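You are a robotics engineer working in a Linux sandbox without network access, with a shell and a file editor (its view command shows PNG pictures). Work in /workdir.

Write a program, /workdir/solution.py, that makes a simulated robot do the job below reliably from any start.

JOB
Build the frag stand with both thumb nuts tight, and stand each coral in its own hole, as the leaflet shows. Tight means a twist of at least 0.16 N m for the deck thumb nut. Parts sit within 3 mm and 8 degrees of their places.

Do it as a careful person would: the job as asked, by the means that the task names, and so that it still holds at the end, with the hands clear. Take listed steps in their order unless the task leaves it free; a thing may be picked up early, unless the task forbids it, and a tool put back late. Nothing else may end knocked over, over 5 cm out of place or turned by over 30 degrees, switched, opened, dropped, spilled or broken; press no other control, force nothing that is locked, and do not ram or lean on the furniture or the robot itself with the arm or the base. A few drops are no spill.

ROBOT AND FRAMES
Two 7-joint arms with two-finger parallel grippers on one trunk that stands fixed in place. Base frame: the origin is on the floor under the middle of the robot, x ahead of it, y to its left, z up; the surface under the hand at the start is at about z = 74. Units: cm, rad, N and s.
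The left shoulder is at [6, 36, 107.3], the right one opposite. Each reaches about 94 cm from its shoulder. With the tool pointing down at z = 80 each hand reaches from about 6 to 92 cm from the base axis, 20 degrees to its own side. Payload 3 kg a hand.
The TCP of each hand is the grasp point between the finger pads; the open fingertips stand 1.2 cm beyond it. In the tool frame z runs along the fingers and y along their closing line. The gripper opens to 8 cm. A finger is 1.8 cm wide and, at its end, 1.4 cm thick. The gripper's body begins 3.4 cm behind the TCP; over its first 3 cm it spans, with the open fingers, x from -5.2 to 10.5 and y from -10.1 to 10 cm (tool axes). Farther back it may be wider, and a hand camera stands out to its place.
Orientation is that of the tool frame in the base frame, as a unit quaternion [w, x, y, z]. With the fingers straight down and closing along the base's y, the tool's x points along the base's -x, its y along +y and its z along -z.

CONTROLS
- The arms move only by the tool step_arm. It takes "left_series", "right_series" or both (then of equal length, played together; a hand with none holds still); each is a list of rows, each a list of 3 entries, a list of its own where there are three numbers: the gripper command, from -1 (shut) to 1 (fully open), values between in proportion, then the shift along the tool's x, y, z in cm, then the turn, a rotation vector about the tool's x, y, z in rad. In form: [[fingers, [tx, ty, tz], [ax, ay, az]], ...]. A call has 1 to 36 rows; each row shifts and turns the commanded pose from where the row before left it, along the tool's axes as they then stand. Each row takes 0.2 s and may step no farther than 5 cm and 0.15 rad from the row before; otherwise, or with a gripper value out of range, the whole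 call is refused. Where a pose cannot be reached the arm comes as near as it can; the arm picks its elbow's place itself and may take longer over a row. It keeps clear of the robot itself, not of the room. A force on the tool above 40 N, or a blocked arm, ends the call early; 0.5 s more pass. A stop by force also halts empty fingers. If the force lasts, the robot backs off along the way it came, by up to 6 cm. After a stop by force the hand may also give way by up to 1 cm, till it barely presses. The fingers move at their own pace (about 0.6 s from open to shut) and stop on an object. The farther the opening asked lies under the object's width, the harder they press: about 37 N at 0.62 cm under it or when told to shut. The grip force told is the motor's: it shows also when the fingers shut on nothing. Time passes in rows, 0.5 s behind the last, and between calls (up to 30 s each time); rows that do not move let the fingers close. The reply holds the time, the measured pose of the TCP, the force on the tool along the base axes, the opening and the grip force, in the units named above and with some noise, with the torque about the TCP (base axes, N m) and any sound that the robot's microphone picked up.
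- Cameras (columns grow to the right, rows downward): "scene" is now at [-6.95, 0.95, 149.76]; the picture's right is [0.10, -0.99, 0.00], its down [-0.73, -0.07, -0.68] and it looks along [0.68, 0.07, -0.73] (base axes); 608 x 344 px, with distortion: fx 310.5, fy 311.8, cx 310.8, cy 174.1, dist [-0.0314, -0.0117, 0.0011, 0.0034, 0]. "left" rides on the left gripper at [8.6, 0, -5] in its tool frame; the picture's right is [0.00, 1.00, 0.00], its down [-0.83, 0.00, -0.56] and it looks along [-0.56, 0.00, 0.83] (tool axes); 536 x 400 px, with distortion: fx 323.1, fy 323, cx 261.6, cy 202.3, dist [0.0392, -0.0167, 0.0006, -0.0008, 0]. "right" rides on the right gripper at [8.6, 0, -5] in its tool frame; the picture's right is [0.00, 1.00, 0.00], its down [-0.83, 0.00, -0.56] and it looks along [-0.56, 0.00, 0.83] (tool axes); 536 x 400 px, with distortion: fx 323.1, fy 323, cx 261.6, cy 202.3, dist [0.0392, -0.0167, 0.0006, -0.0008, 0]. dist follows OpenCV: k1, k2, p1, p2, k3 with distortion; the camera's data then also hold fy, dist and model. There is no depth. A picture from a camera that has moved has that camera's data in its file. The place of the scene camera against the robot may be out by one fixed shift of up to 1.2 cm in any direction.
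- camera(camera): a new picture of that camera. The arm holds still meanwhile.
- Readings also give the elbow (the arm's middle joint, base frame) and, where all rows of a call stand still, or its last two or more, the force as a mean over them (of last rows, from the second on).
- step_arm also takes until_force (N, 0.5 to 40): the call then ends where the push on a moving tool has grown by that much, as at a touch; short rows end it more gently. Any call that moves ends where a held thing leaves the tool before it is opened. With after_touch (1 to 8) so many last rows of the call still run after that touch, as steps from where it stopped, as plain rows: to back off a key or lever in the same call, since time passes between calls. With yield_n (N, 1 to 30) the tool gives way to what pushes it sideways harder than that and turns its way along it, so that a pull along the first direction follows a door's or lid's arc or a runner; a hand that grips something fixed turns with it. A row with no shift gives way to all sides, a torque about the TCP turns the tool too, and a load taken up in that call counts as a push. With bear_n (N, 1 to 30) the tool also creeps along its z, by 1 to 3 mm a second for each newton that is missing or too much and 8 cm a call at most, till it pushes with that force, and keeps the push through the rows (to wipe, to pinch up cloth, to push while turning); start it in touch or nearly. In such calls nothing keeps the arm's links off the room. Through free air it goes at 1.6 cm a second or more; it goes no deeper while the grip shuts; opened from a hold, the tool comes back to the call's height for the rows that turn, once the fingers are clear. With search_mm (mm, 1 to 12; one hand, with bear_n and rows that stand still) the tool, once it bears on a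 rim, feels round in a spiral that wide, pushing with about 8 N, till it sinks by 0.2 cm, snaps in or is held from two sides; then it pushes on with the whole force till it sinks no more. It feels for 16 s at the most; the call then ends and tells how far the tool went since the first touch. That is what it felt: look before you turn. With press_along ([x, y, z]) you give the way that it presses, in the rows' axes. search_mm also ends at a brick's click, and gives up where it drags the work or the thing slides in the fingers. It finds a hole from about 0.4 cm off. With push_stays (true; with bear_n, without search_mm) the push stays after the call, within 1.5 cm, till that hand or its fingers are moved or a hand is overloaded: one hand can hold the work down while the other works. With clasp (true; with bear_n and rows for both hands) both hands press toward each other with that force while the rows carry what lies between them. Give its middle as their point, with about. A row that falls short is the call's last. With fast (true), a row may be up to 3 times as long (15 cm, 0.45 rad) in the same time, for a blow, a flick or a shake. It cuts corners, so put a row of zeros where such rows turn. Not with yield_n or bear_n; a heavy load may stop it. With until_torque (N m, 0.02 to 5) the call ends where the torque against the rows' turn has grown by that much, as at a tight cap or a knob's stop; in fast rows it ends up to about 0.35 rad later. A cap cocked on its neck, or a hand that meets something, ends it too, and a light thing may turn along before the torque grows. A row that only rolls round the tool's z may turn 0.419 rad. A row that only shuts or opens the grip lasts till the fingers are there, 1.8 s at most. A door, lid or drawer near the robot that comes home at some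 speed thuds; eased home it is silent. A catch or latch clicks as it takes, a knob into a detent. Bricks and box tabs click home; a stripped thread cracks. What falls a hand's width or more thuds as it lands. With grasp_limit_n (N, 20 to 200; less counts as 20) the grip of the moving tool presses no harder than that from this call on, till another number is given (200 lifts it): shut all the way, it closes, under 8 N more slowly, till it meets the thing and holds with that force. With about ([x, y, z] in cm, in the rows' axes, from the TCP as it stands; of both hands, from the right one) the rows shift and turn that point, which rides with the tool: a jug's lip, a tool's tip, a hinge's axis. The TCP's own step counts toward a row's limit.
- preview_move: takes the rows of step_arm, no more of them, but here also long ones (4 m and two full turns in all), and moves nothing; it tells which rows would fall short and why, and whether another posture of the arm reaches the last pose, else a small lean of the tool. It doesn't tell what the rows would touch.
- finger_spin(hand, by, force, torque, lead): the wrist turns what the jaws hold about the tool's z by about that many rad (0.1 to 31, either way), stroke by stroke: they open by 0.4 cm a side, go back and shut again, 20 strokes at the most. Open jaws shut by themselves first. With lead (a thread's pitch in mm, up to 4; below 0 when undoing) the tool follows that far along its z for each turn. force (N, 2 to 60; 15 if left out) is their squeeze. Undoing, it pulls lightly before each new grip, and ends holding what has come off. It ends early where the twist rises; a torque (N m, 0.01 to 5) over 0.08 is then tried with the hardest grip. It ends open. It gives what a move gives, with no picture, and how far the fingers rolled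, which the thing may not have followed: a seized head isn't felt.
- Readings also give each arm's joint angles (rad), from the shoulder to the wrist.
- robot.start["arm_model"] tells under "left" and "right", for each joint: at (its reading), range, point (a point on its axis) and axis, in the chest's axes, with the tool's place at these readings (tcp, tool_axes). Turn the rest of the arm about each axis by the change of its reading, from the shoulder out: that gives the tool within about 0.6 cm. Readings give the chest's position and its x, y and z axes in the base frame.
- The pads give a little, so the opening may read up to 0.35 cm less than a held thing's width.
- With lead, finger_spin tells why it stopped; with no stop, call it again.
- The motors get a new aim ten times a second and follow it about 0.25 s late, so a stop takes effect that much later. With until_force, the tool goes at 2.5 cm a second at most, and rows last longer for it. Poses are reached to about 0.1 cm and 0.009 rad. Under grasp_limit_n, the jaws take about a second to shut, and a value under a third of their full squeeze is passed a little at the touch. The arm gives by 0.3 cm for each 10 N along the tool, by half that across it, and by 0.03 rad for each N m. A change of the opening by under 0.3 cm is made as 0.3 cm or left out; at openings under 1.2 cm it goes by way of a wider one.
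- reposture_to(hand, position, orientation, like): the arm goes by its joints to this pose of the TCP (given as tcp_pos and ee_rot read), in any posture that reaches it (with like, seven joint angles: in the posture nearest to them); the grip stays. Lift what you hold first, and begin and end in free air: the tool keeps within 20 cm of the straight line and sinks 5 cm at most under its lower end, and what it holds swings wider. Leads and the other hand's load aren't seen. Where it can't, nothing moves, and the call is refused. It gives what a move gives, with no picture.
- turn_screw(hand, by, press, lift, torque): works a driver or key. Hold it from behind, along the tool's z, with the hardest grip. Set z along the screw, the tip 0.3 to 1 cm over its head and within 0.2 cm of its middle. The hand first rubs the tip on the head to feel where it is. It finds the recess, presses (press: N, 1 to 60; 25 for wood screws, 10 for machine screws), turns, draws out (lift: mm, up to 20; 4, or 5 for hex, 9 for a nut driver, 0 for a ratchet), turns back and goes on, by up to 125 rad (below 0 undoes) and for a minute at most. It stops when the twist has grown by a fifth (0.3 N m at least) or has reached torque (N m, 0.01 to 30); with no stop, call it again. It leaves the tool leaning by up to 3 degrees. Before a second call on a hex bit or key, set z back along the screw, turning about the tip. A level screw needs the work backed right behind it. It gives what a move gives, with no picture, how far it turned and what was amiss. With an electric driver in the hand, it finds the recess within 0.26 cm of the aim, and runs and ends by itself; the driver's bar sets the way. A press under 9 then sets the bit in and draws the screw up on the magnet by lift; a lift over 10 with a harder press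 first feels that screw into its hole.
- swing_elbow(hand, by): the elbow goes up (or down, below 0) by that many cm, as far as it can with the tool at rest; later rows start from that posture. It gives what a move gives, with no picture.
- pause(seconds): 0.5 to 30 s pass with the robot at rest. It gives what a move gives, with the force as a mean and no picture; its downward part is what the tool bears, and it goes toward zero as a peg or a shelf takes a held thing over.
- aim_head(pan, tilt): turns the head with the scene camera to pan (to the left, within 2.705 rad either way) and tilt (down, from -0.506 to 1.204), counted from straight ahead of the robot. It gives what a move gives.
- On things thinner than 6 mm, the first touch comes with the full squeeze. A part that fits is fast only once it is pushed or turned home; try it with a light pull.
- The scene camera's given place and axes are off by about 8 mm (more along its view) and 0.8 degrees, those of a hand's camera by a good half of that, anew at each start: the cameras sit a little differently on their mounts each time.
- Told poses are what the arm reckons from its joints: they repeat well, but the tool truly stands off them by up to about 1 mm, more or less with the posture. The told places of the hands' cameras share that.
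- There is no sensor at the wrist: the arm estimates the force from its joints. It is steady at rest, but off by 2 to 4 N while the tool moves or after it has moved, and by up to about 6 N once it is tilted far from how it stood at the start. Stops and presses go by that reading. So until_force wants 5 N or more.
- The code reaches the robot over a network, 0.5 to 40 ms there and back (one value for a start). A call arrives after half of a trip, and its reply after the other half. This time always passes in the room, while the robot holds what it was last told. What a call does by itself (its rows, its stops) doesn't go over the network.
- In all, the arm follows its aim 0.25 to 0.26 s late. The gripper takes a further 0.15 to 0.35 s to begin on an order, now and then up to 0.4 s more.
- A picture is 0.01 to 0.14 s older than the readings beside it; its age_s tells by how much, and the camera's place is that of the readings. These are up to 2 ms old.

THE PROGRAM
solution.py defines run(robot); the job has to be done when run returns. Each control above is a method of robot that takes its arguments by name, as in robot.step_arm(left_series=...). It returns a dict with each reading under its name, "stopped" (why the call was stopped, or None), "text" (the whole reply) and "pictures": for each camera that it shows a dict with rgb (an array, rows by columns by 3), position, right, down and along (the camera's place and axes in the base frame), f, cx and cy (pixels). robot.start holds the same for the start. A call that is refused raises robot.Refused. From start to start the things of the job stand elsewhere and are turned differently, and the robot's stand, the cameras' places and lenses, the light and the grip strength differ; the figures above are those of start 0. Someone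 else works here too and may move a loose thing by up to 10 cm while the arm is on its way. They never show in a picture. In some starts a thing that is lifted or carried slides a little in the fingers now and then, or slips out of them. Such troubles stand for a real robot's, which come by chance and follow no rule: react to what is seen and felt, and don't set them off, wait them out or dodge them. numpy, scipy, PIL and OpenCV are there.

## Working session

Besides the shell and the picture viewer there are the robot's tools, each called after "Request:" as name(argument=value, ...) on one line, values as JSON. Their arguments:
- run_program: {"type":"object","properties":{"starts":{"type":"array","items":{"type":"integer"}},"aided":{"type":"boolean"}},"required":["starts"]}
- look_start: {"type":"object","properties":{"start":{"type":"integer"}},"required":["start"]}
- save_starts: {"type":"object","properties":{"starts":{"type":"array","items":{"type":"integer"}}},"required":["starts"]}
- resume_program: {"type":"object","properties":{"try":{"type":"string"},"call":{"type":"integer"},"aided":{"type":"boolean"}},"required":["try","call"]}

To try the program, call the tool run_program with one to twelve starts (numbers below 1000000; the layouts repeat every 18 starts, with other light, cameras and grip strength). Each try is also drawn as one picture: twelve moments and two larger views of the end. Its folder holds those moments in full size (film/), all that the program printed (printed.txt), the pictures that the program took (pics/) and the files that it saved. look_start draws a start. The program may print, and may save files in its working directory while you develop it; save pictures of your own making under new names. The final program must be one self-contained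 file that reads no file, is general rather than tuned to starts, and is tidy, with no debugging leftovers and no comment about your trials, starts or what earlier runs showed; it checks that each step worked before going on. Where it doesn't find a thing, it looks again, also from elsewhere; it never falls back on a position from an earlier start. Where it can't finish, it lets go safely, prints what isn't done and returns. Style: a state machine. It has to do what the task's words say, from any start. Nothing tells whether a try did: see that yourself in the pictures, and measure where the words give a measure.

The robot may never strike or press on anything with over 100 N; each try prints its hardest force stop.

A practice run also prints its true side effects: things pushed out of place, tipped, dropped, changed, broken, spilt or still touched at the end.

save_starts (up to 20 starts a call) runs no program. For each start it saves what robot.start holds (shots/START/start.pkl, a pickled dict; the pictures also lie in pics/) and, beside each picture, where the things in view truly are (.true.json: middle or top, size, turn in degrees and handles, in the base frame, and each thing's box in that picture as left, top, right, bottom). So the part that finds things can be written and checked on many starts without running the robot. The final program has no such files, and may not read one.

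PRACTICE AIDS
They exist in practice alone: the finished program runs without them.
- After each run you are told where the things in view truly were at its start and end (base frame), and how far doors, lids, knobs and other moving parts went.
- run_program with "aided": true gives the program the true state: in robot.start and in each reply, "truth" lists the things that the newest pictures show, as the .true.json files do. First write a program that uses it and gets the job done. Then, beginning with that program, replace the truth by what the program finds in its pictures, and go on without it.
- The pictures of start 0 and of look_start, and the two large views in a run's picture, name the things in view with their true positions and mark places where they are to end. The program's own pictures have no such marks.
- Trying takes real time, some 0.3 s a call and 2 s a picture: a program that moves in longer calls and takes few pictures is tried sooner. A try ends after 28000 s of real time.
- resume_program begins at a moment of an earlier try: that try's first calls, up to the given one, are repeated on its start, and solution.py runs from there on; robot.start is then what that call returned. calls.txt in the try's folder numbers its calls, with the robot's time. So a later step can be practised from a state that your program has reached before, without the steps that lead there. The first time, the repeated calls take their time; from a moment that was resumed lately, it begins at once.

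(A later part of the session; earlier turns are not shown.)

```bash
cd /workdir; cat tmp/lg.sh; wc -l dev/*.py; cat dev/p7_job.py
```

```text
#!/bin/bash
# lg.sh run [width]: the short log
grep -v '   \. \| pic \|== \|follow\|^ \[\|world\|cpu\|put cost' /workdir/runs/$1/log.txt | cut -c1-${2:-150}
  2494 dev/built.py
   108 dev/debug.py
   103 dev/load.py
   153 dev/p1_base.py
   267 dev/p2_view.py
   287 dev/p3_plates.py
   290 dev/p4_parts.py
   112 dev/p4z_spacers.py
   263 dev/p5_arm.py
   585 dev/p6_plan.py
   537 dev/p7_job.py
    41 dev/x_chaos.py
    22 dev/x_nut.py
    17 dev/x_palm.py
    19 dev/x_reach.py
  5298 total
# ---------------------------------------------------------------- finding everything

def both_sides(*poses):
    return [(pose_at(x, y, z, yaw, pitch), pose_at(x, -y, z, -yaw, pitch)) for x, y, z, yaw, pitch in poses]


# Each tour is a list of poses for the left and the right hand; later tours look from elsewhere.
TOURS = (
    both_sides((44, 40, 108, 0, -0.3), (42, 17, 103, -0.4, -0.2), (56, 22, 102, -1.2, -0.1),
               (73, 22, 104, -1.0, -0.2), (70, 46, 112, 0.25, -0.25), (56, 30, 103, 1.1, -0.1))
    + [(pose_at(66, 4, 106, 0, -0.35), pose_at(52, -48, 108, -0.5, -0.3)),
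       (pose_at(52, 48, 108, 0.5, -0.3), pose_at(50, -2, 106, 0, -0.35))],
    both_sides((36, 46, 100, 0, -0.2), (36, 20, 98, -0.7, -0.3), (50, 20, 98, -1.5, 0.0), (66, 21, 104, -1.5, -0.3),
               (76, 34, 106, -0.5, -0.5), (64, 48, 100, 1.3, -0.2), (48, 48, 100, 1.5, -0.2)),
    both_sides((40, 30, 118, 0, -0.5), (50, 24, 116, -0.5, -0.7), (66, 36, 116, 0, -0.7), (56, 50, 116, 0.9, -0.6)))
PARKED = dict(zip(HANDS, both_sides((38, 50, 108, 0, 0))[0]))


def is_home(views, part, world):
    """Whether the pictures show a coral or a spacer standing in its place."""
    body = world.home(part).body(part)
    views = nearest_views(views, body.middle, 5)
    if part.kind == "spacer":
        return fit_outline(views, body, body_outline, 0.05 * freedoms_of(body), 300)[1] > 0.16
    world.single_out(views, part)
    seen, score = refine(views, body, world.scenery)
    return score > 0.55 and np.linalg.norm(seen.foot - body.foot) < 0.45


def find_world(views, scenery, done, ghosts):
    """The world as the pictures show it; `ghosts` are bodies that a close look did not bear out."""
    world = World(scenery, {}, {part for part in done if part.kind not in CORALS})
    if scenery.mounted:
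        world.done |= set(PARTS[:PARTS.index(DECK) + 1])
    due = CORALS if scenery.mounted else ("spacer",)
    expected = replace(world, done=world.done | done)
    world.done |= {part for part in world.waiting() if part.kind in due and is_home(views, part, expected)}
    for colour in (*HUES, "black"):
        parts = [part for part in world.waiting() if part.colour == colour]
        others = [body for body in world.bodies() + ghosts if colour in (body.colour, "black")]
        if not parts:
            continue
        found = (find_bodies(views, colour, [part.kind for part in parts], scenery, others) if colour in HUES
                 else find_spacers(views, len(parts), scenery, others))
        for kind in {part.kind for part in parts}:
            bodies = [body for body in found if body.kind == kind]
            orders = itertools.permutations(part for part in parts if part.kind == kind)
            world.loose.update(min((list(zip(order, bodies)) for order in orders), key=lambda pairs: sum(
                body.gap(scenery.base.at(part.u, part.v)) for part, body in pairs)))
    for part, body in list(world.loose.items()):
        if part.kind in due and body.tilt == 0 and np.linalg.norm(body.foot - world.home(part).body(part).foot) < 0.45:
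            world.done.add(part)
            del world.loose[part]
    scenery.footprints = scenery.footprints or tuple(body.middle for body in world.bodies())
    return world


# ---------------------------------------------------------------- the job

MOST_TROUBLES, MOST_PLANS = 30, 80
FREE_AIR = 93.0
EMPTY, TIGHT, PITCH = 0.3, 0.25, 0.1
FREE_TURN, STROKE = 5.3 * math.tau, 5.2


class Job:
    """The state machine: each state is a method that does one step and returns the next state."""

    def __init__(self, robot):
        self.robot = robot
        self.arms = [Arm(robot, hand) for hand in HANDS]
        self.world = self.errand = None
        self.surveyed = self.in_doubt = self.held = False
        self.shunned, self.settled, self.ghosts = collections.defaultdict(list), set(), []
        self.turned, self.plans, self.sightings = collections.Counter(), 0, 0

    def run(self):
        state, troubles = self.survey, 0
        while state and troubles < MOST_TROUBLES + 3:
            try:
                state = state()
            except (Trouble, self.robot.Refused, ValueError, IndexError, cv2.error) as trouble:
                print(f"{state.__name__}: {trouble}")
                troubles += 1
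                state = self.recover if troubles < MOST_TROUBLES else self.finish
        missing = ", ".join(map(str, self.world.waiting() if self.world else PARTS))
        print(f"Not done: {missing}." if missing else "The stand is built and every coral stands in its hole.")

    # ------------------------------------------------------------ moving and looking

    def other(self, arm):
        return self.arms[1 - self.arms.index(arm)]

    def load(self, arm):
        """The boxes, in the tool frame, of what a hand holds."""
        return self.errand.grip.boxes(self.errand.part) if self.held and self.errand.arm is arm else []

    def travel(self, arm, goal, opening=None):
        """Go by a free way to a pose; an arm that has got twisted is set right first."""
        opening, load, other = arm.opening if opening is None else opening, self.load(arm), self.other(arm)
        room = self.world.room(extra=[hand_points(other.pose, other.width, self.load(other))])
        width = arm.width if load else max(opening, arm.width)
        way = room.way(arm, goal, width, load)
        arm.parked = False
        if not load and arm.twisted > 1.0 or not arm.can_follow(way):
            back = room.way(arm, PARKED[arm.hand], width, load)
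            if arm.can_follow(back):
                arm.move(*back)
            else:
                arm.feel(arm.aim.raised(max(0.0, FREE_AIR + 4 - arm.pose.place[2])), 12.0, 2.0)
            if arm.pose.place[2] > FREE_AIR:
                arm.untwist(PARKED[arm.hand])
            way = room.way(arm, goal, width, load)
            if not arm.can_follow(way):
                raise Trouble(f"the {arm.hand} arm cannot follow its way")
        arm.move(*way, opening=opening)

    def park(self, arm):
        if not arm.parked:
            self.travel(arm, PARKED[arm.hand])
            arm.parked = True

    def tour(self, poses):
        """Pictures from both hands along a tour."""
        for arm in self.arms if self.world else ():
            self.park(arm)
            if arm.twisted > 0.3:
                arm.untwist(arm.aim)
        for arm in self.arms:
            arm.opening, arm.parked = 8.0, False
        views = []
        for pair in poses:
            move_together(self.arms, [[pose] for pose in pair])
            views += [self.look(arm) if self.world else arm.look([]) for arm in self.arms]
        return views

    def rack_views(self):
        """Close pictures of the racks, which sharpen the cameras' calibration."""
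        views, room = [], self.world.room()
        for rack, yaw in itertools.product(self.world.scenery.racks, (-0.9, 0.9)):
            arm, pose = self.arms[int(rack.y < 0)], pose_at(rack.x, rack.y, 87.0, yaw).moved(-1.5 * heading(yaw))
            if room.reaches(arm, [pose])[0] and room.clearance([pose], 8.0)[0] > 2:
                self.park(self.other(arm))
                self.travel(arm, pose)
                views.append(self.look(arm))
        return views

    def look(self, arm):
        """A picture from a hand, with the small parts and the hand's load masked."""
        things = [body.skin() for body in self.world.bodies()]
        for box in self.load(arm):
            part, grip = self.errand.part, self.errand.grip
            things.append(arm.pose.carry(box_corners(*box)) if part is DECK else grip.body(part, arm.pose).skin())
        view = arm.look(self.world.scenery.solids() + things)
        view.mask(things)
        return view

    def follow(self, plate, view, pivot):
        """Bring the place of the stand, a rack or the loose deck up to date, if a picture shows enough of it."""
        scenery = self.world.scenery
        outlines = {scenery.base: stand_outline if scenery.mounted else base_outline, scenery.deck: deck_outline}
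        outline = outlines.get(plate, rack_outline)
        if len(outline(view, plate)) < 12:
            return
        seen, share = track_plate(view, plate, outline, pivot)
        if share < 0.28:
            raise Trouble("a plate is not where it was")
        plate.follow(seen)
        if scenery.mounted:
            scenery.deck.follow(mounted_deck(scenery.base))

    def sight_part(self):
        """Look at the errand's part once more and aim the grip at it; tells whether the plan still holds."""
        errand, world, part = self.errand, self.world, self.errand.part
        errand.views.append(self.look(errand.arm))
        closing = errand.pick.pose.axes @ errand.grip.line
        if part is DECK:
            self.follow(world.scenery.deck, errand.views[-1], errand.pick.pose.place)
            body, closing = world.body(DECK), world.scenery.deck.crosswise(closing)
        else:
            world.single_out(errand.views, part)
            body, score = find_again(errand.views, errand.body, world.scenery)
            if score < 0.55:
                self.ghosts += [errand.body] if score < 0.3 else []
                raise Trouble(f"the {part} is not where it was")
            world.loose[part] = body
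        shift = np.linalg.norm(body.spine() - errand.body.spine(), axis=1).max()
        errand.body, errand.pick.pose = body, errand.grip.pose(body, closing)
        return shift < 0.7 and errand.arm.can_follow([errand.pick.pose])

    def sight_load(self, views):
        """See how the part sits in the hand by now."""
        errand, pose = self.errand, self.errand.arm.pose
        body, share = sight_held(views, errand.grip.body(errand.part, pose), pose.place, pose.axes)
        if share < 0.2:
            raise Trouble(f"the {errand.part} cannot be made out in the hand")
        errand.grip = errand.grip.as_seen(body, pose)

    def holds_well(self):
        width, grip = self.errand.arm.width, self.errand.grip
        return width > EMPTY if grip.rough else abs(width - grip.width) < 0.35

    def check_hold(self):
        if not self.holds_well():
            raise Trouble(f"the {self.errand.arm.hand} hand does not hold the {self.errand.part} as it should")

    def height(self):
        """How far the held part is above its seat."""
        return self.errand.arm.pose.carry(self.errand.grip.foot)[2] - self.errand.seat.level

    # ------------------------------------------------------------ states: finding and taking

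    def survey(self):
        """Look over the whole table; look again from elsewhere as long as something is missing."""
        views, known, self.surveyed, self.in_doubt = [], self.world, False, False
        for poses in TOURS:
            views += self.tour(poses)
            scenery = find_scenery(views, known and known.scenery)
            if scenery and not self.world:
                self.world = World(scenery, {}, set())
                views += self.rack_views()
                scenery = find_scenery(views)
            if scenery:
                for view in views:
                    view.balance(scenery.solids(), view.gain)
                self.world = find_world(views, scenery, known.done if known else set(), self.ghosts)
                self.surveyed = True
                if all(map(self.world.knows, PARTS)):
                    break
                self.ghosts = []
        if not self.surveyed:
            print("survey: the base or the deck cannot be found")
            return self.finish
        self.settled = {part for part in self.settled if part in known.loose and part in self.world.loose
                        and np.linalg.norm(known.loose[part].middle - self.world.loose[part].middle) < 0.7}
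        return self.choose

    def choose(self):
        """Plan the next errand; when none is left, look everything over once more."""
        self.errand, waiting = None, self.world.waiting()
        if self.in_doubt:
            return self.survey
        self.plans += 1
        if waiting and self.world.knows(waiting[0]) and self.plans < MOST_PLANS:
            self.errand = self.world.next_errand(self.arms, self.shunned, self.settled)
        if self.errand:
            self.surveyed = False
            return self.approach
        if waiting and self.surveyed:
            print(f"choose: the {waiting[0]} cannot be found or got at")
        return self.finish if self.surveyed else self.survey

    def approach(self):
        """Go over the part and look at it closely; at one that lies or is hidden, from its sides as well."""
        errand, arm = self.errand, self.errand.arm
        self.sightings += 1
        if self.sightings > 3:
            raise Trouble(f"the {errand.part} looks different each time")
        self.park(self.other(arm))
        for pose in self.world.vantages(errand):
            self.travel(arm, pose, errand.pick.opening)
            errand.views.append(self.look(arm))
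        self.travel(arm, errand.pick.pose.raised(HOVER), errand.pick.opening)
        return self.take if self.sight_part() else self.choose

    def take(self):
        """Come down round the part and shut the fingers."""
        errand, arm, world = self.errand, self.errand.arm, self.world
        if not arm.feel(errand.pick.pose.raised(2.2), 10.0, 1.0):
            raise Trouble(f"the {arm.hand} hand met something over the {errand.part}")
        if not self.sight_part():
            arm.move(arm.aim.raised(HOVER - 2.2))
            return self.choose
        arm.move(errand.pick.pose.raised(1.5))
        arm.trim(errand.pick.pose.raised(1.5))
        arm.feel(arm.aim.raised(-1.5), 8.0, 0.4)
        if np.linalg.norm(arm.pose.place - errand.pick.pose.place) > 0.3:
            raise Trouble(f"the {arm.hand} hand met something beside the {errand.part}")
        arm.trim(errand.pick.pose, 0.09)
        errand.grip, self.sightings = errand.grip.as_taken(errand.body, arm.pose), 0
        arm.grip(0.0)
        self.check_hold()
        world.loose.pop(errand.part, None)
        home = world.home(errand.part)
        if errand.part.kind == "nut" and errand.body.tilt == 0 and errand.body.gap(home.body(errand.part).foot) < 0.6:
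            errand.seat = home
            return self.run_down
        return self.lift

    def lift(self):
        """Draw the part out from under any edge, and up."""
        errand, arm = self.errand, self.errand.arm
        way_out, self.held = self.world.way_out(errand.body), True
        if errand.part is DECK:
            self.world.scenery.deck = None
        if way_out.any():
            arm.feel(arm.aim.moved(way_out + UP * 0.2), 10.0, 0.4)
        arm.rise(HOVER)
        self.check_hold()
        return self.carry if errand.seat else self.pass_on if errand.meeting else self.shed

    def pass_on(self):
        """Present the part to the other hand, which takes it by its upper end."""
        errand, giver = self.errand, self.errand.arm
        taker, part = self.other(giver), errand.part
        first, second, grip = errand.meeting
        self.travel(giver, first)
        self.check_hold()
        self.travel(taker, second.backed(2 * HOVER), grip.width + SLACK)
        taker.move(second.backed(HOVER), step=2.5)
        self.sight_load([self.look(giver), self.look(taker)])
        body = errand.grip.body(part, giver.pose)
        pose = grip.pose(body, second.axes[:, 1])
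        if taker.feel(pose.backed(1.5), 8.0, 1.0):
            taker.trim(pose.backed(1.5))
            taker.feel(pose, 8.0, 0.4)
            taker.trim(pose, 0.09)
            grip = grip.as_taken(body, taker.pose)
            taker.grip(0.0)
        if abs(taker.width - grip.width) > 0.35:
            taker.grip(grip.width + SLACK)
            taker.move(second.backed(2 * HOVER), step=2.0)
            raise Trouble(f"the {taker.hand} hand did not get the {part}")
        self.errand = Errand(part, body, taker, grip, None, None, 0.0)
        giver.grip(errand.grip.width + 1.0)
        giver.move(giver.aim.backed(HOVER), step=2.0)
        self.park(giver)
        return self.stow

    # ------------------------------------------------------------ states: setting down

    def stow(self):
        """Choose a spare place for the held part."""
        errand, world = self.errand, self.world
        seats = itertools.chain(world.good_seats(self.arms, errand.part), world.spare_seats(errand.part))
        errand.seat = next((seat for seat in seats if world.puts(errand.arm, errand.part, errand.grip, seat)), None)
        return self.carry if errand.seat and self.holds_well() else self.shed

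    def carry(self):
        """Take the part over its seat."""
        errand, arm = self.errand, self.errand.arm
        puts = self.world.puts(arm, errand.part, errand.grip, errand.seat)
        if not puts:
            raise Trouble(f"there is no room to set down the {errand.part}")
        errand.put = min(puts, key=lambda put: put.cost + 0.08 * abs(arm.chain.roll_of(put.pose) - arm.roll))
        errand.tries = 0
        self.travel(arm, errand.put.pose.raised(errand.seat.depth + 5.0))
        self.check_hold()
        return self.line_up

    def line_up(self):
        """Look at the seat and the held part, and bring the part just over the seat."""
        errand, arm, seat, part = self.errand, self.errand.arm, self.errand.seat, self.errand.part
        screwed = part.kind == "nut" and seat.final
        for height in (0.6,) if errand.tries else (2.2, 0.6):
            view, closing = self.look(arm), errand.put.pose.axes[:, 1]
            self.sight_load([view])
            if seat.plate and seat.plate is not self.world.scenery.rest:
                self.follow(seat.plate, view, seat.body(part).foot)
            if screwed and abs(errand.grip.lean) > 5:
                raise Trouble("the nut has turned in the fingers")
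            grip = replace(errand.grip, axis=-UP) if screwed else errand.grip
            errand.put.pose = grip.pose(seat.body(part), seat.plate.crosswise(closing) if part is DECK else closing)
            goal = errand.put.pose.raised(seat.depth + height)
            if not arm.feel(goal, 10.0, 0.8):
                raise Trouble(f"the way down with the {part} was cut short: {arm.stopped}")
            self.check_hold()
        arm.trim(goal, 0.06)
        errand.tries += 1
        return self.start_nut if screwed else self.set_down

    def set_down(self):
        """Lower the part until it bears; on a rim, feel round for the way in."""
        arm, depth = self.errand.arm, self.errand.seat.depth
        arm.lower(depth + 1.3, lambda: self.height() < 0.6 or depth - 0.4 < self.height() < depth + 0.2)
        self.check_hold()
        if self.height() > max(0.6, depth - 0.4):
            arm.bear(6, search_mm=4)
            self.check_hold()
        if 0.6 < self.height() < depth - 0.4:
            arm.bear(8, yield_n=3)
            self.check_hold()
        return self.let_go if self.height() < 0.6 else self.back_off

    def back_off(self):
        """The part has not gone in: lift it and try again."""
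        errand, arm = self.errand, self.errand.arm
        arm.feel(arm.aim.raised(errand.seat.depth - self.height() + 2.2), 12.0, 0.5)
        self.check_hold()
        if errand.tries >= 3:
            raise Trouble(f"the {errand.part} does not go into its place")
        return self.line_up

    def let_go(self):
        """Open the fingers, rise, and see that the part stands where it should."""
        errand, arm, world = self.errand, self.errand.arm, self.world
        part, seat = errand.part, errand.seat
        if self.held:
            arm.grip(errand.put.opening)
            self.held = False
        if seat.final:
            world.done.add(part)
        elif part is not DECK:
            world.loose[part] = seat.body(part)
        if part is DECK:
            world.scenery.deck = mounted_deck(seat.plate) if seat.final else replace(seat.plate, top=DECK_REST_TOP)
        self.settled.add(part)
        arm.rise(HOVER)
        if seat.final:
            view = self.look(arm)
            self.follow(seat.plate, view, seat.body(part).foot)
            if part.kind in CORALS and not is_home([view], part, world):
                world.done.remove(part)
                raise Trouble(f"the {part} does not seem to stand in its hole")
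        self.shunned.clear()
        return self.choose

    # ------------------------------------------------------------ states: the nuts

    def start_nut(self):
        """Touch the stud with the nut, at and round the aim, until it sinks onto the thread."""
        arm, start, touches = self.errand.arm, self.errand.arm.aim, []
        offsets = [np.zeros(3), *(0.2 * ring(5)), *(0.38 * ring(7))]
        while offsets and len(touches) < 16:
            offset = offsets.pop(0)
            if touches:
                arm.move(arm.aim.raised(start.place[2] - arm.aim.place[2]), start.moved(offset), step=0.5)
                arm.trim(start.moved(offset))
            arm.lower(1.7, lambda: self.height() < 0.6)
            self.check_hold()
            touches.append((self.height(), *offset))
            if self.height() < max(0.12, max(touches)[0] - 0.2):
                self.held, self.turned[self.errand.part] = False, 0.0
                return self.run_down
            if min(touches)[0] < self.height() - 0.2 and min(touches)[1:] != tuple(offset):
                offsets.insert(0, np.array(min(touches)[1:]))
        return self.back_off

    def run_down(self):
        """Turn the nut in long strokes for as long as it is sure to run free."""
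        arm, nut = self.errand.arm, self.errand.part
        sweep = [Pose(arm.pose.place, turn(UP * angle) @ arm.pose.axes) for angle in np.arange(0, math.tau, 0.2)]
        stroke = STROKE if self.world.room(site=arm.pose.place - UP * 2).clearance(sweep, 3.2).min() > 0.4 else 1.2
        stops = 0
        while self.turned[nut] < FREE_TURN - 0.5 and stops < 2:
            roll = arm.roll
            arm.grip(0.0)
            self.check_hold()
            angle = max(0.05, min(stroke, arm.chain.roll_left(roll) - 0.25, FREE_TURN - self.turned[nut]))
            free = arm.screw(angle, PITCH / math.tau)
            self.turned[nut] += angle if free else abs(arm.roll - roll)
            stops = 0 if free else stops + 1
            arm.grip(3.2)
            back = stroke if self.turned[nut] < FREE_TURN - 0.5 else stroke / 2
            arm.screw(-min(back, STROKE + 0.25 - arm.chain.roll_left(arm.roll)), 0.0)
        return self.tighten

    def tighten(self):
        """Spin the nut on until the twist rises, and test that it bears that twist."""
        arm, nut, proofs = self.errand.arm, self.errand.part, 0
        for _ in range(8):
            arm.move(arm.aim.raised(max(0.0, NUT_TIGHT + 1.6 - arm.pose.place[2])))
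            reply = self.robot.finger_spin(hand=arm.hand, by=8.0, force=22.0, lead=10 * PITCH, torque=TIGHT)
            arm.settle(reply, exact=False)
            arm.opening = arm.width
            self.turned[nut] += abs(reply["fingers rolled"])
            if self.turned[nut] > FREE_TURN - math.tau:
                proofs += ("twist" in arm.stopped) + self.bears_twist()
            if proofs >= 2:
                return self.let_go
        raise Trouble("a nut does not come tight")

    def bears_twist(self):
        """Turn the nut on by a few degrees with the hardest grip; tells whether it stood firm."""
        arm, idle, twists = self.errand.arm, [], []
        arm.screw(-max(0.2, 1.3 - arm.chain.roll_left(arm.roll)), 0.0)
        for _ in range(5):
            arm.screw(0.03, 0.0)
            idle.append(arm.twist)
        arm.grip(0.0)
        self.check_hold()
        while len(twists) < 4 or len(twists) < 8 and np.mean(twists[-3:]) < 0.2:
            arm.screw(0.03, 0.0)
            twists.append(arm.twist - np.mean(idle[1:]))
        arm.grip(3.6)
        return bool(np.mean(twists[-3:]) >= 0.2)

    # ------------------------------------------------------------ states: when something went wrong

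    def recover(self):
        """Get the hand clear, and see what it still holds."""
        errand, reply = self.errand, self.robot.pause(seconds=1.0)
        self.sightings, self.in_doubt = 0, True
        for arm in self.arms:
            arm.settle(reply)
        if not errand:
            return self.survey
        arm = errand.arm
        self.shunned[errand.part].append((arm.hand, errand.grip.lean))
        self.held = self.held and arm.width > EMPTY
        if not self.held and arm.opening < EMPTY:
            arm.grip(max(arm.width + 0.9, 3.0))
        arm.feel(arm.aim.raised(np.clip(90 - arm.pose.place[2], 0.0, HOVER)), 12.0, 0.5)
        if not self.held:
            self.errand = None
            return self.survey
        self.park(self.other(arm))
        return self.stow if self.holds_well() and errand.seat and errand.seat.final else self.shed

    def shed(self):
        """Lay the held part down on an open place of the table, however it sits in the hand."""
        errand, arm = self.errand, self.errand.arm
        errand.seat = None
        pose = self.world.open_pose(arm, errand.part, errand.grip)
        if pose:
            self.travel(arm, pose)
        self.lay_down()
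        return self.survey

    def lay_down(self):
        arm = self.errand.arm
        arm.lower(arm.pose.place[2] - TABLE, lambda: False)
        arm.grip(min(8.0, max(arm.width + 1.0, 3.6)))
        self.held, self.errand = False, None
        arm.rise(HOVER)

    def finish(self):
        """Lay down anything held, and take the hands clear."""
        if self.held:
            self.lay_down()
        for arm in self.arms if self.world else ():
            self.park(arm)
        return None


def run(robot):
    Job(robot).run()
```

```bash
cd /workdir; cat dev/p6_plan.py
```

```text
# ---------------------------------------------------------------- room to move

# Palm, its upper half, the plug on its back, the camera with its bracket, and the wrist.
HAND_BOXES = [((-2.05, -10.2, -6.7), (2.05, 10.2, -3.4)), ((-3.2, -10.4, -11.5), (3.2, 10.4, -6.7)),
              ((-5.2, -1.9, -9.0), (-2.0, 1.9, -4.4)), ((7.0, -1.5, -6.6), (10.5, 1.5, -4.8)),
              ((2.0, -2.4, -10.0), (11.2, 2.4, -6.6)), ((-4.6, -4.6, -22.0), (4.6, 4.6, -11.5))]
ARM_RADIUS, CAMERA = 7.5, np.array([8.6, 0.0, -5.0])


def edge_points(corners, pitch):
    """Points along the closed line through some corners."""
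    return np.concatenate([np.linspace(a, b, int(np.linalg.norm(b - a) / pitch) + 2)
                           for a, b in zip(corners, np.roll(corners, -1, axis=0))])


def hand_points(pose, opening, load=()):
    """Points along the edges of a hand and of the boxes of its load."""
    loops = ((0, 1, 3, 2), (4, 5, 7, 6), (0, 4), (1, 5), (2, 6), (3, 7))
    return pose.carry(np.concatenate([edge_points(box_corners(*box)[list(loop)], 0.9)
                                      for box in finger_boxes(opening) + HAND_BOXES + list(load) for loop in loops]))


class Room:
    """What a hand has to keep clear of; the plate that holds `site` may be come close to."""

    def __init__(self, scenery, bodies, site, extra):
        self.scenery, self.slabs = scenery, []
        points = [body.skin() for body in bodies] + list(extra)
        points += [scenery.base.points([(u, v, z) for z in np.arange(STUD_TOP, BASE_TOP, -0.7)]) + spoke
                   for u, v in STUDS for spoke in ring(4) * STUD_RADIUS
                   if site is None or np.linalg.norm((scenery.base.at(u, v) - site)[:2]) > 1.0]
        for plate, half, under in scenery.slabs():
            holds = site is not None and abs(site[2] - plate.top) < 1.8 and (abs(plate.local(site)[:2]) < half).all()
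            top = plate.top - 1.2 * holds
            self.slabs.append((plate, [((-half[0], -half[1], min(under, top)), (*half, top))]))
            points.append(edge_points(plate.box(half, under, top)[[1, 3, 7, 5]], 0.6))
        if scenery.leaflet:
            points.append(edge_points(scenery.solids()[-1][[0, 1, 4, 3]], 1.0))
        self.points = np.concatenate(points).astype(np.float32)
        self.tree = spatial.cKDTree(self.points)

    def distance(self, points):
        """Distance of points from the table, the plates and the leaflet."""
        gaps = np.minimum((points[..., 2] - TABLE - 0.15) * 3, self.scenery.leaflet_gaps(points) - 0.3)
        for plate, box in self.slabs:
            gaps = np.minimum(gaps, box_gaps(plate.local(points), box))
        return gaps

    def clearance(self, poses, opening, load=()):
        """For each pose the least gap between the room and the hand with the boxes of its load."""
        places = np.array([pose.place for pose in poses], np.float32)
        axes = np.array([pose.axes for pose in poses], np.float32)
        boxes = finger_boxes(opening) + HAND_BOXES + list(load)
        corners = np.concatenate([box_corners(*box) for box in boxes])
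        gaps = self.distance(corners @ axes.transpose(0, 2, 1) + places[:, None]).min(axis=1)
        reach = 22.0 if load else 16.0
        low, high = places.min(axis=0) - reach, places.max(axis=0) + reach
        near = self.points[((self.points > low) & (self.points < high)).all(axis=1)]
        return np.minimum(gaps, box_gaps((near - places[:, None]) @ axes, boxes).min(axis=1, initial=9.0))

    def screening(self, pose, body):
        """The share of a body that the room hides from a hand's camera."""
        points, eye = body.heart + 0.8 * ring(6), pose.carry(CAMERA)
        rays = points[:, None] + unit(eye - points)[:, None] * np.c_[np.arange(1.5, 12.0, 0.4)]
        return np.mean((self.tree.query(rays)[0] < 0.5).any(axis=1) | self.scenery.hides(points, eye))

    def reaches(self, arm, poses):
        """Which poses an arm reaches with its links clear of the room."""
        reached, wrists, elbows = arm.chain.solve(poses)
        flanges = np.array([pose.carry(np.array([0.0, 0.0, -20.7])) for pose in poses])
        links = np.stack([flanges, wrists, (2 * wrists + elbows) / 3, (wrists + 2 * elbows) / 3], axis=1)
        gaps = np.minimum.reduce([self.distance(links), links[..., 2] - TABLE - 1, self.tree.query(links)[0]])
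        return reached & (gaps.min(axis=1) > ARM_RADIUS)

    def way(self, arm, goal, opening, load=()):
        """Waypoints of a free move to a goal: straight if that is clear, else higher and nearer the robot."""
        start = arm.aim
        margin = min(1.8, self.clearance([start, goal], opening, load).min() - 0.2)
        straight = arm.chain.legs([start, goal], arm.roll, 1.5, 0.1)[0]
        if margin > 0.5 and self.clearance(straight, opening, load).min() > margin and self.reaches(arm, straight).all():
            return [goal]
        options, detours = [], itertools.product((0, 3, 6, 10, 15, 22, 30), (99, 66, 54, 44))
        for rise, limit in sorted(detours, key=lambda detour: detour[0] - detour[1] / 4):
            z = min(start.place[2], goal.place[2]) + rise
            high = [pose.raised(max(0.0, z - pose.place[2])) for pose in (start, goal)]
            near = [pose.moved([min(0.0, limit - pose.place[0]), 0.0, 0.0]) for pose in high]
            level = [high[0], *near, high[1]]
            poses = sum(arm.chain.legs(level, arm.roll, 1.5, 0.1), high[:1])
            gap = self.clearance(poses, opening, load).min()
            if gap > 0.6:
                options.append((max(0.0, 1.8 - gap) + 3 * (1 - self.reaches(arm, poses).mean()), level))
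                if options[-1][0] == 0:
                    break
        if not options:
            raise Trouble(f"the {arm.hand} arm finds no free way")
        stops = [start, *min(options, key=lambda option: option[0])[1], goal]
        steps = [np.linalg.norm(b.place - a.place) + abs(b.axes - a.axes).sum() for a, b in zip(stops, stops[1:])]
        return [stop for stop, step in zip(stops[1:], steps) if step > 0.05] or [goal]


# ---------------------------------------------------------------- grips

def frame(axis, line):
    """Axes that begin with a given one and go on as nearly along a line as they can."""
    second = unit(line - axis * (line @ axis))
    return np.c_[axis, second, np.cross(axis, second)]


@dataclass(eq=False)
class Grip:
    """How a part sits in a hand: its foot and its axis in the tool frame."""
    foot: np.ndarray
    axis: np.ndarray
    width: float
    cost: float = 0.0
    deep: bool = False
    rough: bool = False

    @property
    def lean(self):
        """The axis's lean from -z towards x, in whole degrees."""
        return round(math.degrees(math.atan2(self.axis[0], -self.axis[2])))

    @property
    def line(self):
        """The tool's axis that is square to the part: the closing line, or x if the fingers are on the part's ends."""
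        return np.eye(3)[int(abs(self.axis[1]) < 0.7)]

    def body(self, part, pose):
        return Body(part.kind, part.colour, pose.carry(self.foot), pose.axes @ self.axis)

    def pose(self, body, line):
        """The tool's pose for this grip on a body, with the grip's line about along a given one."""
        axes = frame(body.axis, line) @ frame(self.axis, self.line).T
        return Pose(body.foot - axes @ self.foot, axes)

    def as_seen(self, body, pose):
        return replace(self, foot=pose.local(body.foot), axis=body.axis @ pose.axes)

    def as_taken(self, body, pose):
        """This grip as it comes out when the fingers shut on a body and centre it."""
        seen = self.as_seen(body, pose)
        return replace(self, foot=seen.foot * (1 - self.line), axis=unit(seen.axis * (1 - self.line)))

    def boxes(self, part):
        """The held part's extent in the tool frame."""
        if part.kind == "deck":
            return [(self.foot - [*DECK_HALF, THICK], self.foot + [*DECK_HALF, 0.0])]
        skin = Body(part.kind, part.colour, self.foot, self.axis).skin()
        return [(skin.min(axis=0), skin.max(axis=0))]


def grip_at(height, x, z, degrees, width, cost, deep=False):
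    """The grip that has the point at a height on the part's axis at (x, z) in the tool frame."""
    axis = np.array([math.sin(math.radians(degrees)), 0.0, -math.cos(math.radians(degrees))])
    return Grip(np.array([x, 0.0, z]) - axis * height, axis, width, cost, deep)


def setting_grips(kind):
    """Grips from above that leave a part's lower end free; corals are taken by the disc of the plug."""
    if kind == "deck":
        return [grip_at(0.4, x, z, 0, 5.0, abs(x) / 4 + z - 0.3) for z in (0.3, 1.0) for x in (0, 2.3, -2.3, 4.6, -4.6)]
    grips = []
    for degrees in (0, 10, -10, 20, -20, 32, -32, 44, -44, 53):
        sin, cos, cost = abs(math.sin(math.radians(degrees))), math.cos(math.radians(degrees)), abs(degrees) / 30
        if kind == "spacer":
            grips.append(grip_at(3.0, 0.0, 0.1, degrees, 2.15, cost))
        elif kind == "nut":
            grips.append(grip_at(1.1, 0.0, 0.6 + 0.5 * sin, degrees, 2.4, cost))
        else:
            deep = abs(degrees) > 25
            z = 1.2 - ((0.7 if deep else 0.25) - 0.6 * sin) / cos
            z = max(z, 0.9 if deep else 1.09) if kind == "branch" else z
            grips.append(grip_at(2.0, -0.3 * np.sign(degrees), z, degrees, 2.85, cost + deep, deep))
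    return grips


def offering_grips(kind):
    """Grips on the lower end of a part that lies, which leave room for a setting grip."""
    grips = []
    for degrees, z in itertools.product((90, -90, 110, -110, 130, -130, 155, -155, 180), (0.3, 0.75)):
        sin, cos = abs(math.sin(math.radians(degrees))), abs(math.cos(math.radians(degrees)))
        cost = abs(abs(degrees) - 110) / 100 + z
        if kind == "nut":
            grips.append(grip_at(1.1, 0.0, z + 0.1, degrees, 2.4, cost))
        else:
            limit, width = (1.8, 2.15) if kind == "spacer" else (1.4, 1.08)
            grips.append(grip_at(limit - 0.9 * (sin + cos) + (z - 0.3) * cos, 0.0, z, degrees, width, cost))
    return sorted(grips, key=lambda grip: grip.cost)


def pinches(body, level):
    """Poses and grips that get hold of a body from any side, the safest first; good only to lay it down elsewhere."""
    untapered = 3.0 if body.kind == "dome" else HEIGHTS[body.kind] - 0.3
    skin, heights, found = body.skin(), np.arange(0.4, untapered, 0.8), []
    yaws, pitches = np.arange(24) * math.tau / 24, (0.0, 0.13, -0.13, 0.28, -0.28, 0.47, -0.47, 0.7, -0.7)
    for height, yaw, pitch, gap in itertools.product(heights, yaws, pitches, (0.35, 0.8)):
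        pose = pose_at(*body.at(height), yaw, pitch)
        pose = pose.backed((level + gap + 0.9 * abs(math.sin(pitch)) - pose.place[2]) / math.cos(pitch) + 1.2)
        x, y, z = pose.local(skin).T
        passed, touched = (abs(x) < 1.4) & (z < 1.6), (abs(x) < 0.8) & (z < 1.0)
        if touched.sum() < 8 or z.min() < -3.1:
            continue
        ends = [skin[touched & (abs(y - end) < 0.15)].mean(axis=0) for end in (y[touched].min(), y[touched].max())]
        askew = np.linalg.norm(np.cross(unit(ends[1] - ends[0]), pose.axes[:, 1]))
        lever = abs(pose.local(body.at(min(2.2, HEIGHTS[body.kind] / 2)))[0])
        cost = 2 * askew + 0.2 * lever + 0.5 * gap + 0.5 * abs(body.axis @ pose.axes[:, 1])
        pose = pose.moved(pose.axes[:, 1] * (y[passed].min() + y[passed].max()) / 2)
        found.append((pose, Grip(pose.local(body.foot), body.axis @ pose.axes, np.ptp(y[passed]), cost, rough=True)))
    return sorted(found, key=lambda pinch: pinch[1].cost)


@dataclass
class Stance:
    """A pose for a grip, the opening that there is room for, and how much speaks against them."""
    pose: Pose
    opening: float
    cost: float


HOVER, SLACK, GRAZING = 7.0, 1.6, -0.35


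def stances(arm, grip, body, room, slacks, closings=None, way_out=np.zeros(3), least=0.03):
    """All ways in which an arm can come down to a grip on a body, and go up again."""
    if closings is None:
        closings = ring(36)[:, :2] @ frame(body.axis, UP if abs(body.axis[2]) < 0.95 else heading(0.0)).T[1:]
    poses = [pose for pose in (grip.pose(body, closing) for closing in closings) if pose.axes[2, 2] < -0.45]
    if poses:
        reached = room.reaches(arm, poses + [pose.raised(HOVER) for pose in poses]).reshape(2, -1).all(axis=0)
        poses = list(itertools.compress(poses, reached))
    shifts = [UP * z for z in (0.0, 1.0, 2.5, 5.0)] + [way_out * t + UP * 0.2 for t in (0.5, 1.0) if way_out.any()]
    found = {}
    for squeeze, slack in enumerate(slacks):
        tight = [k for k in range(len(poses)) if k not in found or found[k].cost > 0.4 * squeeze + 0.3]
        if not tight:
            break
        gaps = room.clearance([poses[k].moved(shift) for k in tight for shift in shifts], grip.width + slack)
        for k, gap in zip(tight, gaps.reshape(len(tight), -1).min(axis=1)):
            cost = 0.4 * squeeze + 3 * max(0.0, 1.0 - gap) ** 2 + 0.6 * (1 + poses[k].axes[2, 2])
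            if gap > least and (k not in found or cost < found[k].cost):
                found[k] = Stance(poses[k], grip.width + slack, cost)
    return list(found.values())


def reluctance(arm, grip, body, shunned):
    """What speaks against an arm's grip on a body; `shunned` lists the hands and leans that have failed on it."""
    return grip.cost + max(0.0, -arm.chain.side * body.foot[1]) / 40 + 1.5 * shunned.count((arm.hand, grip.lean))


def meeting(giver, taker, part, offered, room):
    """Where one hand presents a part and how the other takes it: both poses and the taker's grip."""
    held = hand_points(Pose(np.zeros(3), np.eye(3)), offered.width + 1.0)
    body = Body(part.kind, part.colour, offered.foot, offered.axis)
    level = np.cross(offered.axis, [0.0, 1.0, 0.0])
    for grip in setting_grips(part.kind)[:5]:
        options = []
        for closing in (np.eye(3)[1], -np.eye(3)[1], level, -level):
            taken = grip.pose(body, closing)
            local = taken.local(held)
            fingers = finger_boxes(grip.width) + finger_boxes(grip.width + SLACK)
            if box_gaps(local, fingers).min() < 0.1 or box_gaps(local, HAND_BOXES).min() < 0.8:
                continue
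            half = math.acos(np.clip(taken.axes[2, 2], -1, 1)) / 2
            for x, y, z, swing, share, yaw in itertools.product(
                    (50, 42), (0, 12, -12), (92, 98), (0.0, 0.4, -0.4), (1.0, 0.7, 1.3), (-math.pi / 2, math.pi / 2)):
                axes = turn(UP * swing) @ turn([-giver.chain.side * half * share, 0.0, 0.0]) @ pointing_down(yaw)
                first = Pose(np.array([x, y, z], float), axes)
                second = Pose(first.carry(taken.place), axes @ taken.axes)
                if (first.axes[1, 2] - second.axes[1, 2]) * taker.chain.side > 1.6 * math.sin(half):
                    cost = abs(share - 1) + abs(swing) + abs(y) / 30 + z / 15 - x / 30 - 0.3 * second.axes[2, 0]
                    options.append((cost, first, second))
< truncated lines 273-297 >
...ind in CORALS)


NUT_START, NUT_TIGHT = 82.35, DECK_TOP
PARTS = (
    *(Part("spacer", "black", u, v, BASE_TOP, STUD_TOP) for u, v in STUDS),
    Part("deck", "white", 0.0, STUDS[0][1], DECK_TOP - THICK, STUD_TOP),
    *(Part("nut", "blue", u, v, NUT_TIGHT, STUD_TOP) for u, v in STUDS),
    *(Part("branch", colour, u, STUDS[0][1], DECK_TOP - STEM, DECK_TOP)
      for colour, (u, _) in zip(("purple", "green", "pink", "blue", "yellow"), DECK_HOLES)),
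    *(Part(kind, colour, u, v, BASE_TOP - STEM, BASE_TOP) for kind, colour, (u, v)
      in zip(("dome", "polyp") * 3, ("red", "green", "teal", "orange", "yellow", "purple"), BASE_HOLES)))
DECK = PARTS[2]
AWKWARD, LYING = 5.0, 0.9


@dataclass(eq=False)
class Seat:
    """Where a part is to be set down: on a plate, or with no plate on the table at (u, v)."""
    plate: Plate
    u: float
    v: float
    level: float
    entry: float
    final: bool = False

    @property
    def depth(self):
        return self.entry - self.level

    def body(self, part):
        foot = self.plate.at(self.u, self.v, self.level) if self.plate else np.array([self.u, self.v, self.level])
        return Body(part.kind, part.colour, foot, UP)


@dataclass
class Errand:
    """A plan for moving one part: to a seat, to a meeting with the other hand, or else into the open."""
    part: Part
    body: Body
    arm: Arm
    grip: Grip
    pick: Stance
    seat: Seat
    cost: float
    meeting: tuple = None
    put: Stance = None
    views: list = field(default_factory=list)
    tries: int = 0


@dataclass
class World:
    """The large things, the loose parts' bodies, and the parts that are in place."""
    scenery: Scenery
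    loose: dict
    done: set

    def home(self, part):
        level = NUT_START if part.kind == "nut" and part not in self.done else part.level
        return Seat(self.scenery.base, part.u, part.v, level, part.entry, final=True)

    def body(self, part):
        if part in self.done:
            return self.home(part).body(part)
        if part is DECK:
            deck = self.scenery.deck
            return Body(part.kind, part.colour, deck.at(0.0, 0.0, deck.top - THICK), UP)
        return self.loose[part]

    def bodies(self, but=None):
        return [self.body(part) for part in (*self.loose, *self.done) if part is not DECK and part is not but]

    def knows(self, part):
        return part in self.done or part in self.loose or part is DECK and self.scenery.deck is not None

    def waiting(self):
        return [part for part in PARTS if part not in self.done]

    def single_out(self, views, part):
        """Mask in pictures the other things that have a part's colour or, if it has none, stand before it."""
        for view in views:
            depth = self.body(part).gap(view.place) if part.colour not in HUES else 0.0
            view.mask([body.skin() for body in self.bodies(part)
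                       if body.colour == part.colour in HUES or body.gap(view.place) < depth])

    def vantages(self, errand):
        """Further poses from which to look at a part that lies, or that others hide from over it."""
        body, hover, room = errand.body, errand.pick.pose.raised(HOVER), self.room(errand.part)
        if errand.part is DECK or body.plumb and room.screening(hover, body) == 0:
            return []
        side, spins = unit(hover.axes[:, 1] * [1, 1, 0]), turn(UP * np.c_[[0.7, -0.7, 1.4, -1.4]])
        poses = [hover.moved(shift * side + 2 * UP) for shift in (5.0, -5.0)]
        poses += [Pose(body.middle + spin @ (hover.place - body.middle) + 2 * UP, spin @ hover.axes) for spin in spins]
        free = room.reaches(errand.arm, poses) & (room.clearance(poses, errand.pick.opening) > 1.5)
        return sorted(itertools.compress(poses, free), key=lambda pose: room.screening(pose, body))[:2]

    def room(self, but=None, site=None, extra=()):
        scenery = self.scenery
        if but is DECK:
            fallen = scenery.deck is not None and scenery.deck.top < DECK_REST_TOP
            scenery = replace(scenery, deck=None, rest=scenery.rest if fallen else None)
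        return Room(scenery, self.bodies(but), site, extra)

    def with_part(self, part, body):
        """This world with a loose part elsewhere, or without it."""
        loose = {other: known for other, known in {**self.loose, part: body}.items() if known}
        return World(self.scenery, loose, self.done)

    def before(self, part):
        """This world as it will be when a part's turn has come."""
        done = self.done | set(PARTS[:PARTS.index(part)])
        scenery = replace(self.scenery, deck=mounted_deck(self.scenery.base)) if DECK in done else self.scenery
        return World(scenery, {other: body for other, body in self.loose.items() if other not in done}, done)

    def way_out(self, body):
        """The level shift that frees a lying body from under the edge of a plate."""
        shift = np.zeros(3)
        for plate, half, _ in replace(self.scenery, rest=None).slabs() if body.tilt > 0 else ():
            skin, middle = plate.local(body.skin()), plate.local(body.middle)
            under = (abs(skin[:, :2]) < np.add(half, 0.1)).all(axis=1) & (skin[:, 2] < plate.top - 0.6)
            if under.any() and middle[2] < plate.top:
                k = np.argmax(abs(middle[:2]) - half)
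                sign = np.sign(middle[k])
                shift += plate.axes[:, k] * sign * (half[k] + 0.3 - (skin[under, k] * sign).min())
        return shift

    def picks(self, arm, part, grip, body):
        on_plate = body.tilt == 0 and body.foot[2] > TABLE + 0.3 and part is not DECK
        if on_plate and grip.deep:
            return []
        closings = self.scenery.deck.axes[:, 1] * [[1], [-1]] if part is DECK else None
        room = self.room(part, body.foot if on_plate else None)
        return stances(arm, grip, body, room, (SLACK, 0.9, 0.36), closings, self.way_out(body))

    def puts(self, arm, part, grip, seat):
        closings = seat.plate.axes[:, 1] * [[1], [-1]] if part is DECK else None
        body = seat.body(part)
        found = stances(arm, grip, body, self.room(part, body.foot), (0.9, 0.45), closings)
        if part.kind == "nut" and seat.final:
            return [put for put in found if grip.lean == 0 and arm.chain.roll_left(arm.chain.roll_of(put.pose)) > 3.0]
        return found

    def direct(self, arms, part, seat, shunned=()):
        """The best way for one hand to take a part to a seat, or None."""
        best, body = None, self.body(part)
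        for grip, arm in itertools.product(setting_grips(part.kind), arms):
            cost = reluctance(arm, grip, body, shunned) + 0.2 * arm.parked
            if best and cost > best.cost - 0.1:
                continue
            picks = self.picks(arm, part, grip, body)
            for pick, put in itertools.product(picks, picks and self.puts(arm, part, grip, seat)):
                first, second = arm.chain.roll_of(pick.pose), arm.chain.roll_of(put.pose)
                total = cost + pick.cost + put.cost + 0.08 * (abs(first - arm.roll) + abs(second - first))
                if not best or total < best.cost:
                    best = Errand(part, body, arm, grip, pick, seat, total)
        return best

    def by_both_hands(self, arms, part, shunned=()):
        """The best way to pick up a lying part and pass it on the right way up, or None."""
        body, options = self.body(part), []
        ends = [body, body.placed(body.middle, -body.axis)] if part.kind == "spacer" else [body]
        for grip, arm, end in itertools.product(offering_grips(part.kind), arms, ends):
            options += [Errand(part, end, arm, grip, pick, None, reluctance(arm, grip, body, shunned) + pick.cost)
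                        for pick in sorted(self.picks(arm, part, grip, end), key=lambda pick: pick.cost)[:1]]
        for errand in sorted(options, key=lambda option: option.cost)[:8]:
            taker = arms[1 - arms.index(errand.arm)]
            errand.meeting = meeting(errand.arm, taker, part, errand.grip, self.room(part))
            if errand.meeting:
                return errand
        return None

    def by_any_hold(self, arms, part, shunned=()):
        """The best way to get hold of a part anyhow, or None."""
        body, best = self.body(part), None
        level, way_out = self.scenery.level_at(body.middle), self.way_out(body)
        room = self.room(part, np.array([*body.middle[:2], level]) if level > TABLE else None)
        for pose, grip in pinches(body, level):
            if best and grip.cost > best.cost - 0.3:
                break
            slacks = [slack for slack in (SLACK, 0.9, 0.36) if grip.width + slack <= 8.0]
            if not slacks or (room.clearance([pose, pose.raised(HOVER)], grip.width + 0.36) < [GRAZING, 0.2]).any():
                continue
            for arm in arms:
                for pick in stances(arm, grip, body, room, slacks, [pose.axes @ grip.line], way_out, GRAZING):
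                    cost = reluctance(arm, grip, body, shunned) + pick.cost
                    if not best or cost < best.cost:
                        best = Errand(part, body, arm, grip, pick, None, cost)
        return best

    def ranked(self, part, seats):
        """The free and distinct ones of some spare seats, the roomy and handy ones first."""
        others = np.array([body.middle[:2] for body in self.bodies()] + [[0.0, 0.0]])

        def crowding(seat):
            place = seat.body(part).middle
            gap = np.linalg.norm(others - place[:2], axis=1).min()
            handy = np.linalg.norm(place - self.home(part).body(part).foot) + 2 * abs(place[0] - 58)
            aside, inland = abs(self.scenery.base.local(place)[0]), self.scenery.inland([place])[0]
            return math.inf if gap < 4.5 else handy / 8 - 1.5 * min(gap, 10) - min(aside, 26) / 3 - min(inland, 7) / 3

        chosen = []
        for seat in sorted((seat for seat in seats if crowding(seat) < math.inf), key=crowding):
            if all(other.body(part).gap(seat.body(part).foot) > 3.5 for other in chosen):
                chosen.append(seat)
        return chosen

    def table_seats(self, part):
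        """Free places on the table, well away from its edges."""
        places = np.array(list(itertools.product(range(42, 82, 2), range(-56, 57, 2), [TABLE + 2.0])))
        places = places[(self.scenery.inland(places) > 2) & (self.room(part).distance(places) > 4.0)]
        return self.ranked(part, [Seat(None, x, y, TABLE, TABLE) for x, y, _ in places])

    def spare_seats(self, part):
        """Where a part can stand for a while: a coral in a rack, the deck on its rest."""
        racks, rest = self.scenery.racks, self.scenery.rest
        if part is DECK:
            return [Seat(rest, 0.0, 0.0, rest.top, rest.top)]
        holes = [Seat(rack, u, v, RACK_TOP - STEM, RACK_TOP) for rack in racks for u, v in RACK_HOLES]
        return self.ranked(part, holes * (part.kind in CORALS)) or self.table_seats(part)

    def open_pose(self, arm, part, grip):
        """A pose from which a hand, leaning as it does, can take its load straight down to the table; or None."""
        room, load = self.room(), grip.boxes(part)
        for seat in self.table_seats(part):
            for angle in np.arange(12) * math.tau / 12:
                pose = Pose(np.array([seat.u, seat.v, TABLE]), turn(UP * angle) @ arm.pose.axes)
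                lowest = min(pose.carry(box_corners(*box))[:, 2].min() for box in load + finger_boxes(arm.width))
                poses = [pose.raised(TABLE - lowest + z) for z in (1.0, 3.0, 5.0, HOVER)]
                if room.clearance(poses, arm.width + 1.5, load).min() > 1.5 and room.reaches(arm, poses).all():
                    return poses[-1]
        return None

    def good_seats(self, arms, part):
        """Spare seats from which a part can later be put in its place."""
        for seat in self.spare_seats(part)[:10]:
            later = self.with_part(part, seat.body(part)).before(part) if part is not DECK else None
            errand = later and later.direct(arms, part, later.home(part))
            if part is DECK or errand and errand.cost < AWKWARD:
                yield seat

    def aside(self, arms, part, shunned=()):
        """A way to bring a part to where it stands upright and handy, or a step towards that, or None."""
        body, errand = self.body(part), None
        if body.tilt > LYING:
            errand = self.by_both_hands(arms, part, shunned)
        elif any(self.picks(arm, part, grip, body) for grip in setting_grips(part.kind) for arm in arms):
            errands = (self.direct(arms, part, seat, shunned) for seat in self.good_seats(arms, part))
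            errand = next(filter(None, errands), None)
        if body.tilt == 0 or errand and errand.cost < 2.5:
            return errand
        shift = self.by_any_hold(arms, part, shunned)
        return shift if shift and shift.cost < (errand.cost if errand else AWKWARD) - 1 else errand

    def in_the_way(self, arms, part):
        """A loose part that keeps the hands from another or from its place, or None."""
        world, places = self, [self.body(part).middle, self.home(part).body(part).middle]
        for other in sorted(self.loose.keys() - {part}, key=lambda other: self.loose[other].gap(places))[:6]:
            world = world.with_part(other, None)
            if world.direct(arms, part, world.home(part)) or part is not DECK and world.aside(arms, part):
                return other
        return None

    def next_errand(self, arms, shunned, settled):
        """First set up what lies or will be hard to get at; then take the next part to its place.

        `settled` holds the parts that have been weighed up for that since they last moved.
        """
        waiting = self.waiting()
        for part in sorted((part for part in waiting if part in self.loose), key=lambda part: self.loose[part].tilt == 0):
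            if part not in settled:
                later = self.before(part)
                errand = self.loose[part].tilt == 0 and later.direct(arms, part, later.home(part))
                effort = errand.pick.cost + errand.grip.cost if errand else math.inf
                other = effort > 2.0 and self.aside(arms, part, shunned[part])
                if other and other.cost < effort - 1:
                    return other
                settled.add(part)
        part = waiting[0]
        errand = self.direct(arms, part, self.home(part), shunned[part])
        if not errand or len(shunned[part]) % 3 == 2:
            errand = part is not DECK and self.aside(arms, part, shunned[part]) or errand
        if errand:
            return errand
        other = self.in_the_way(arms, part)
        errand = other and (self.aside(arms, other, shunned[other]) or self.by_any_hold(arms, other, shunned[other]))
        return errand or part is not DECK and self.by_any_hold(arms, part, shunned[part])
```

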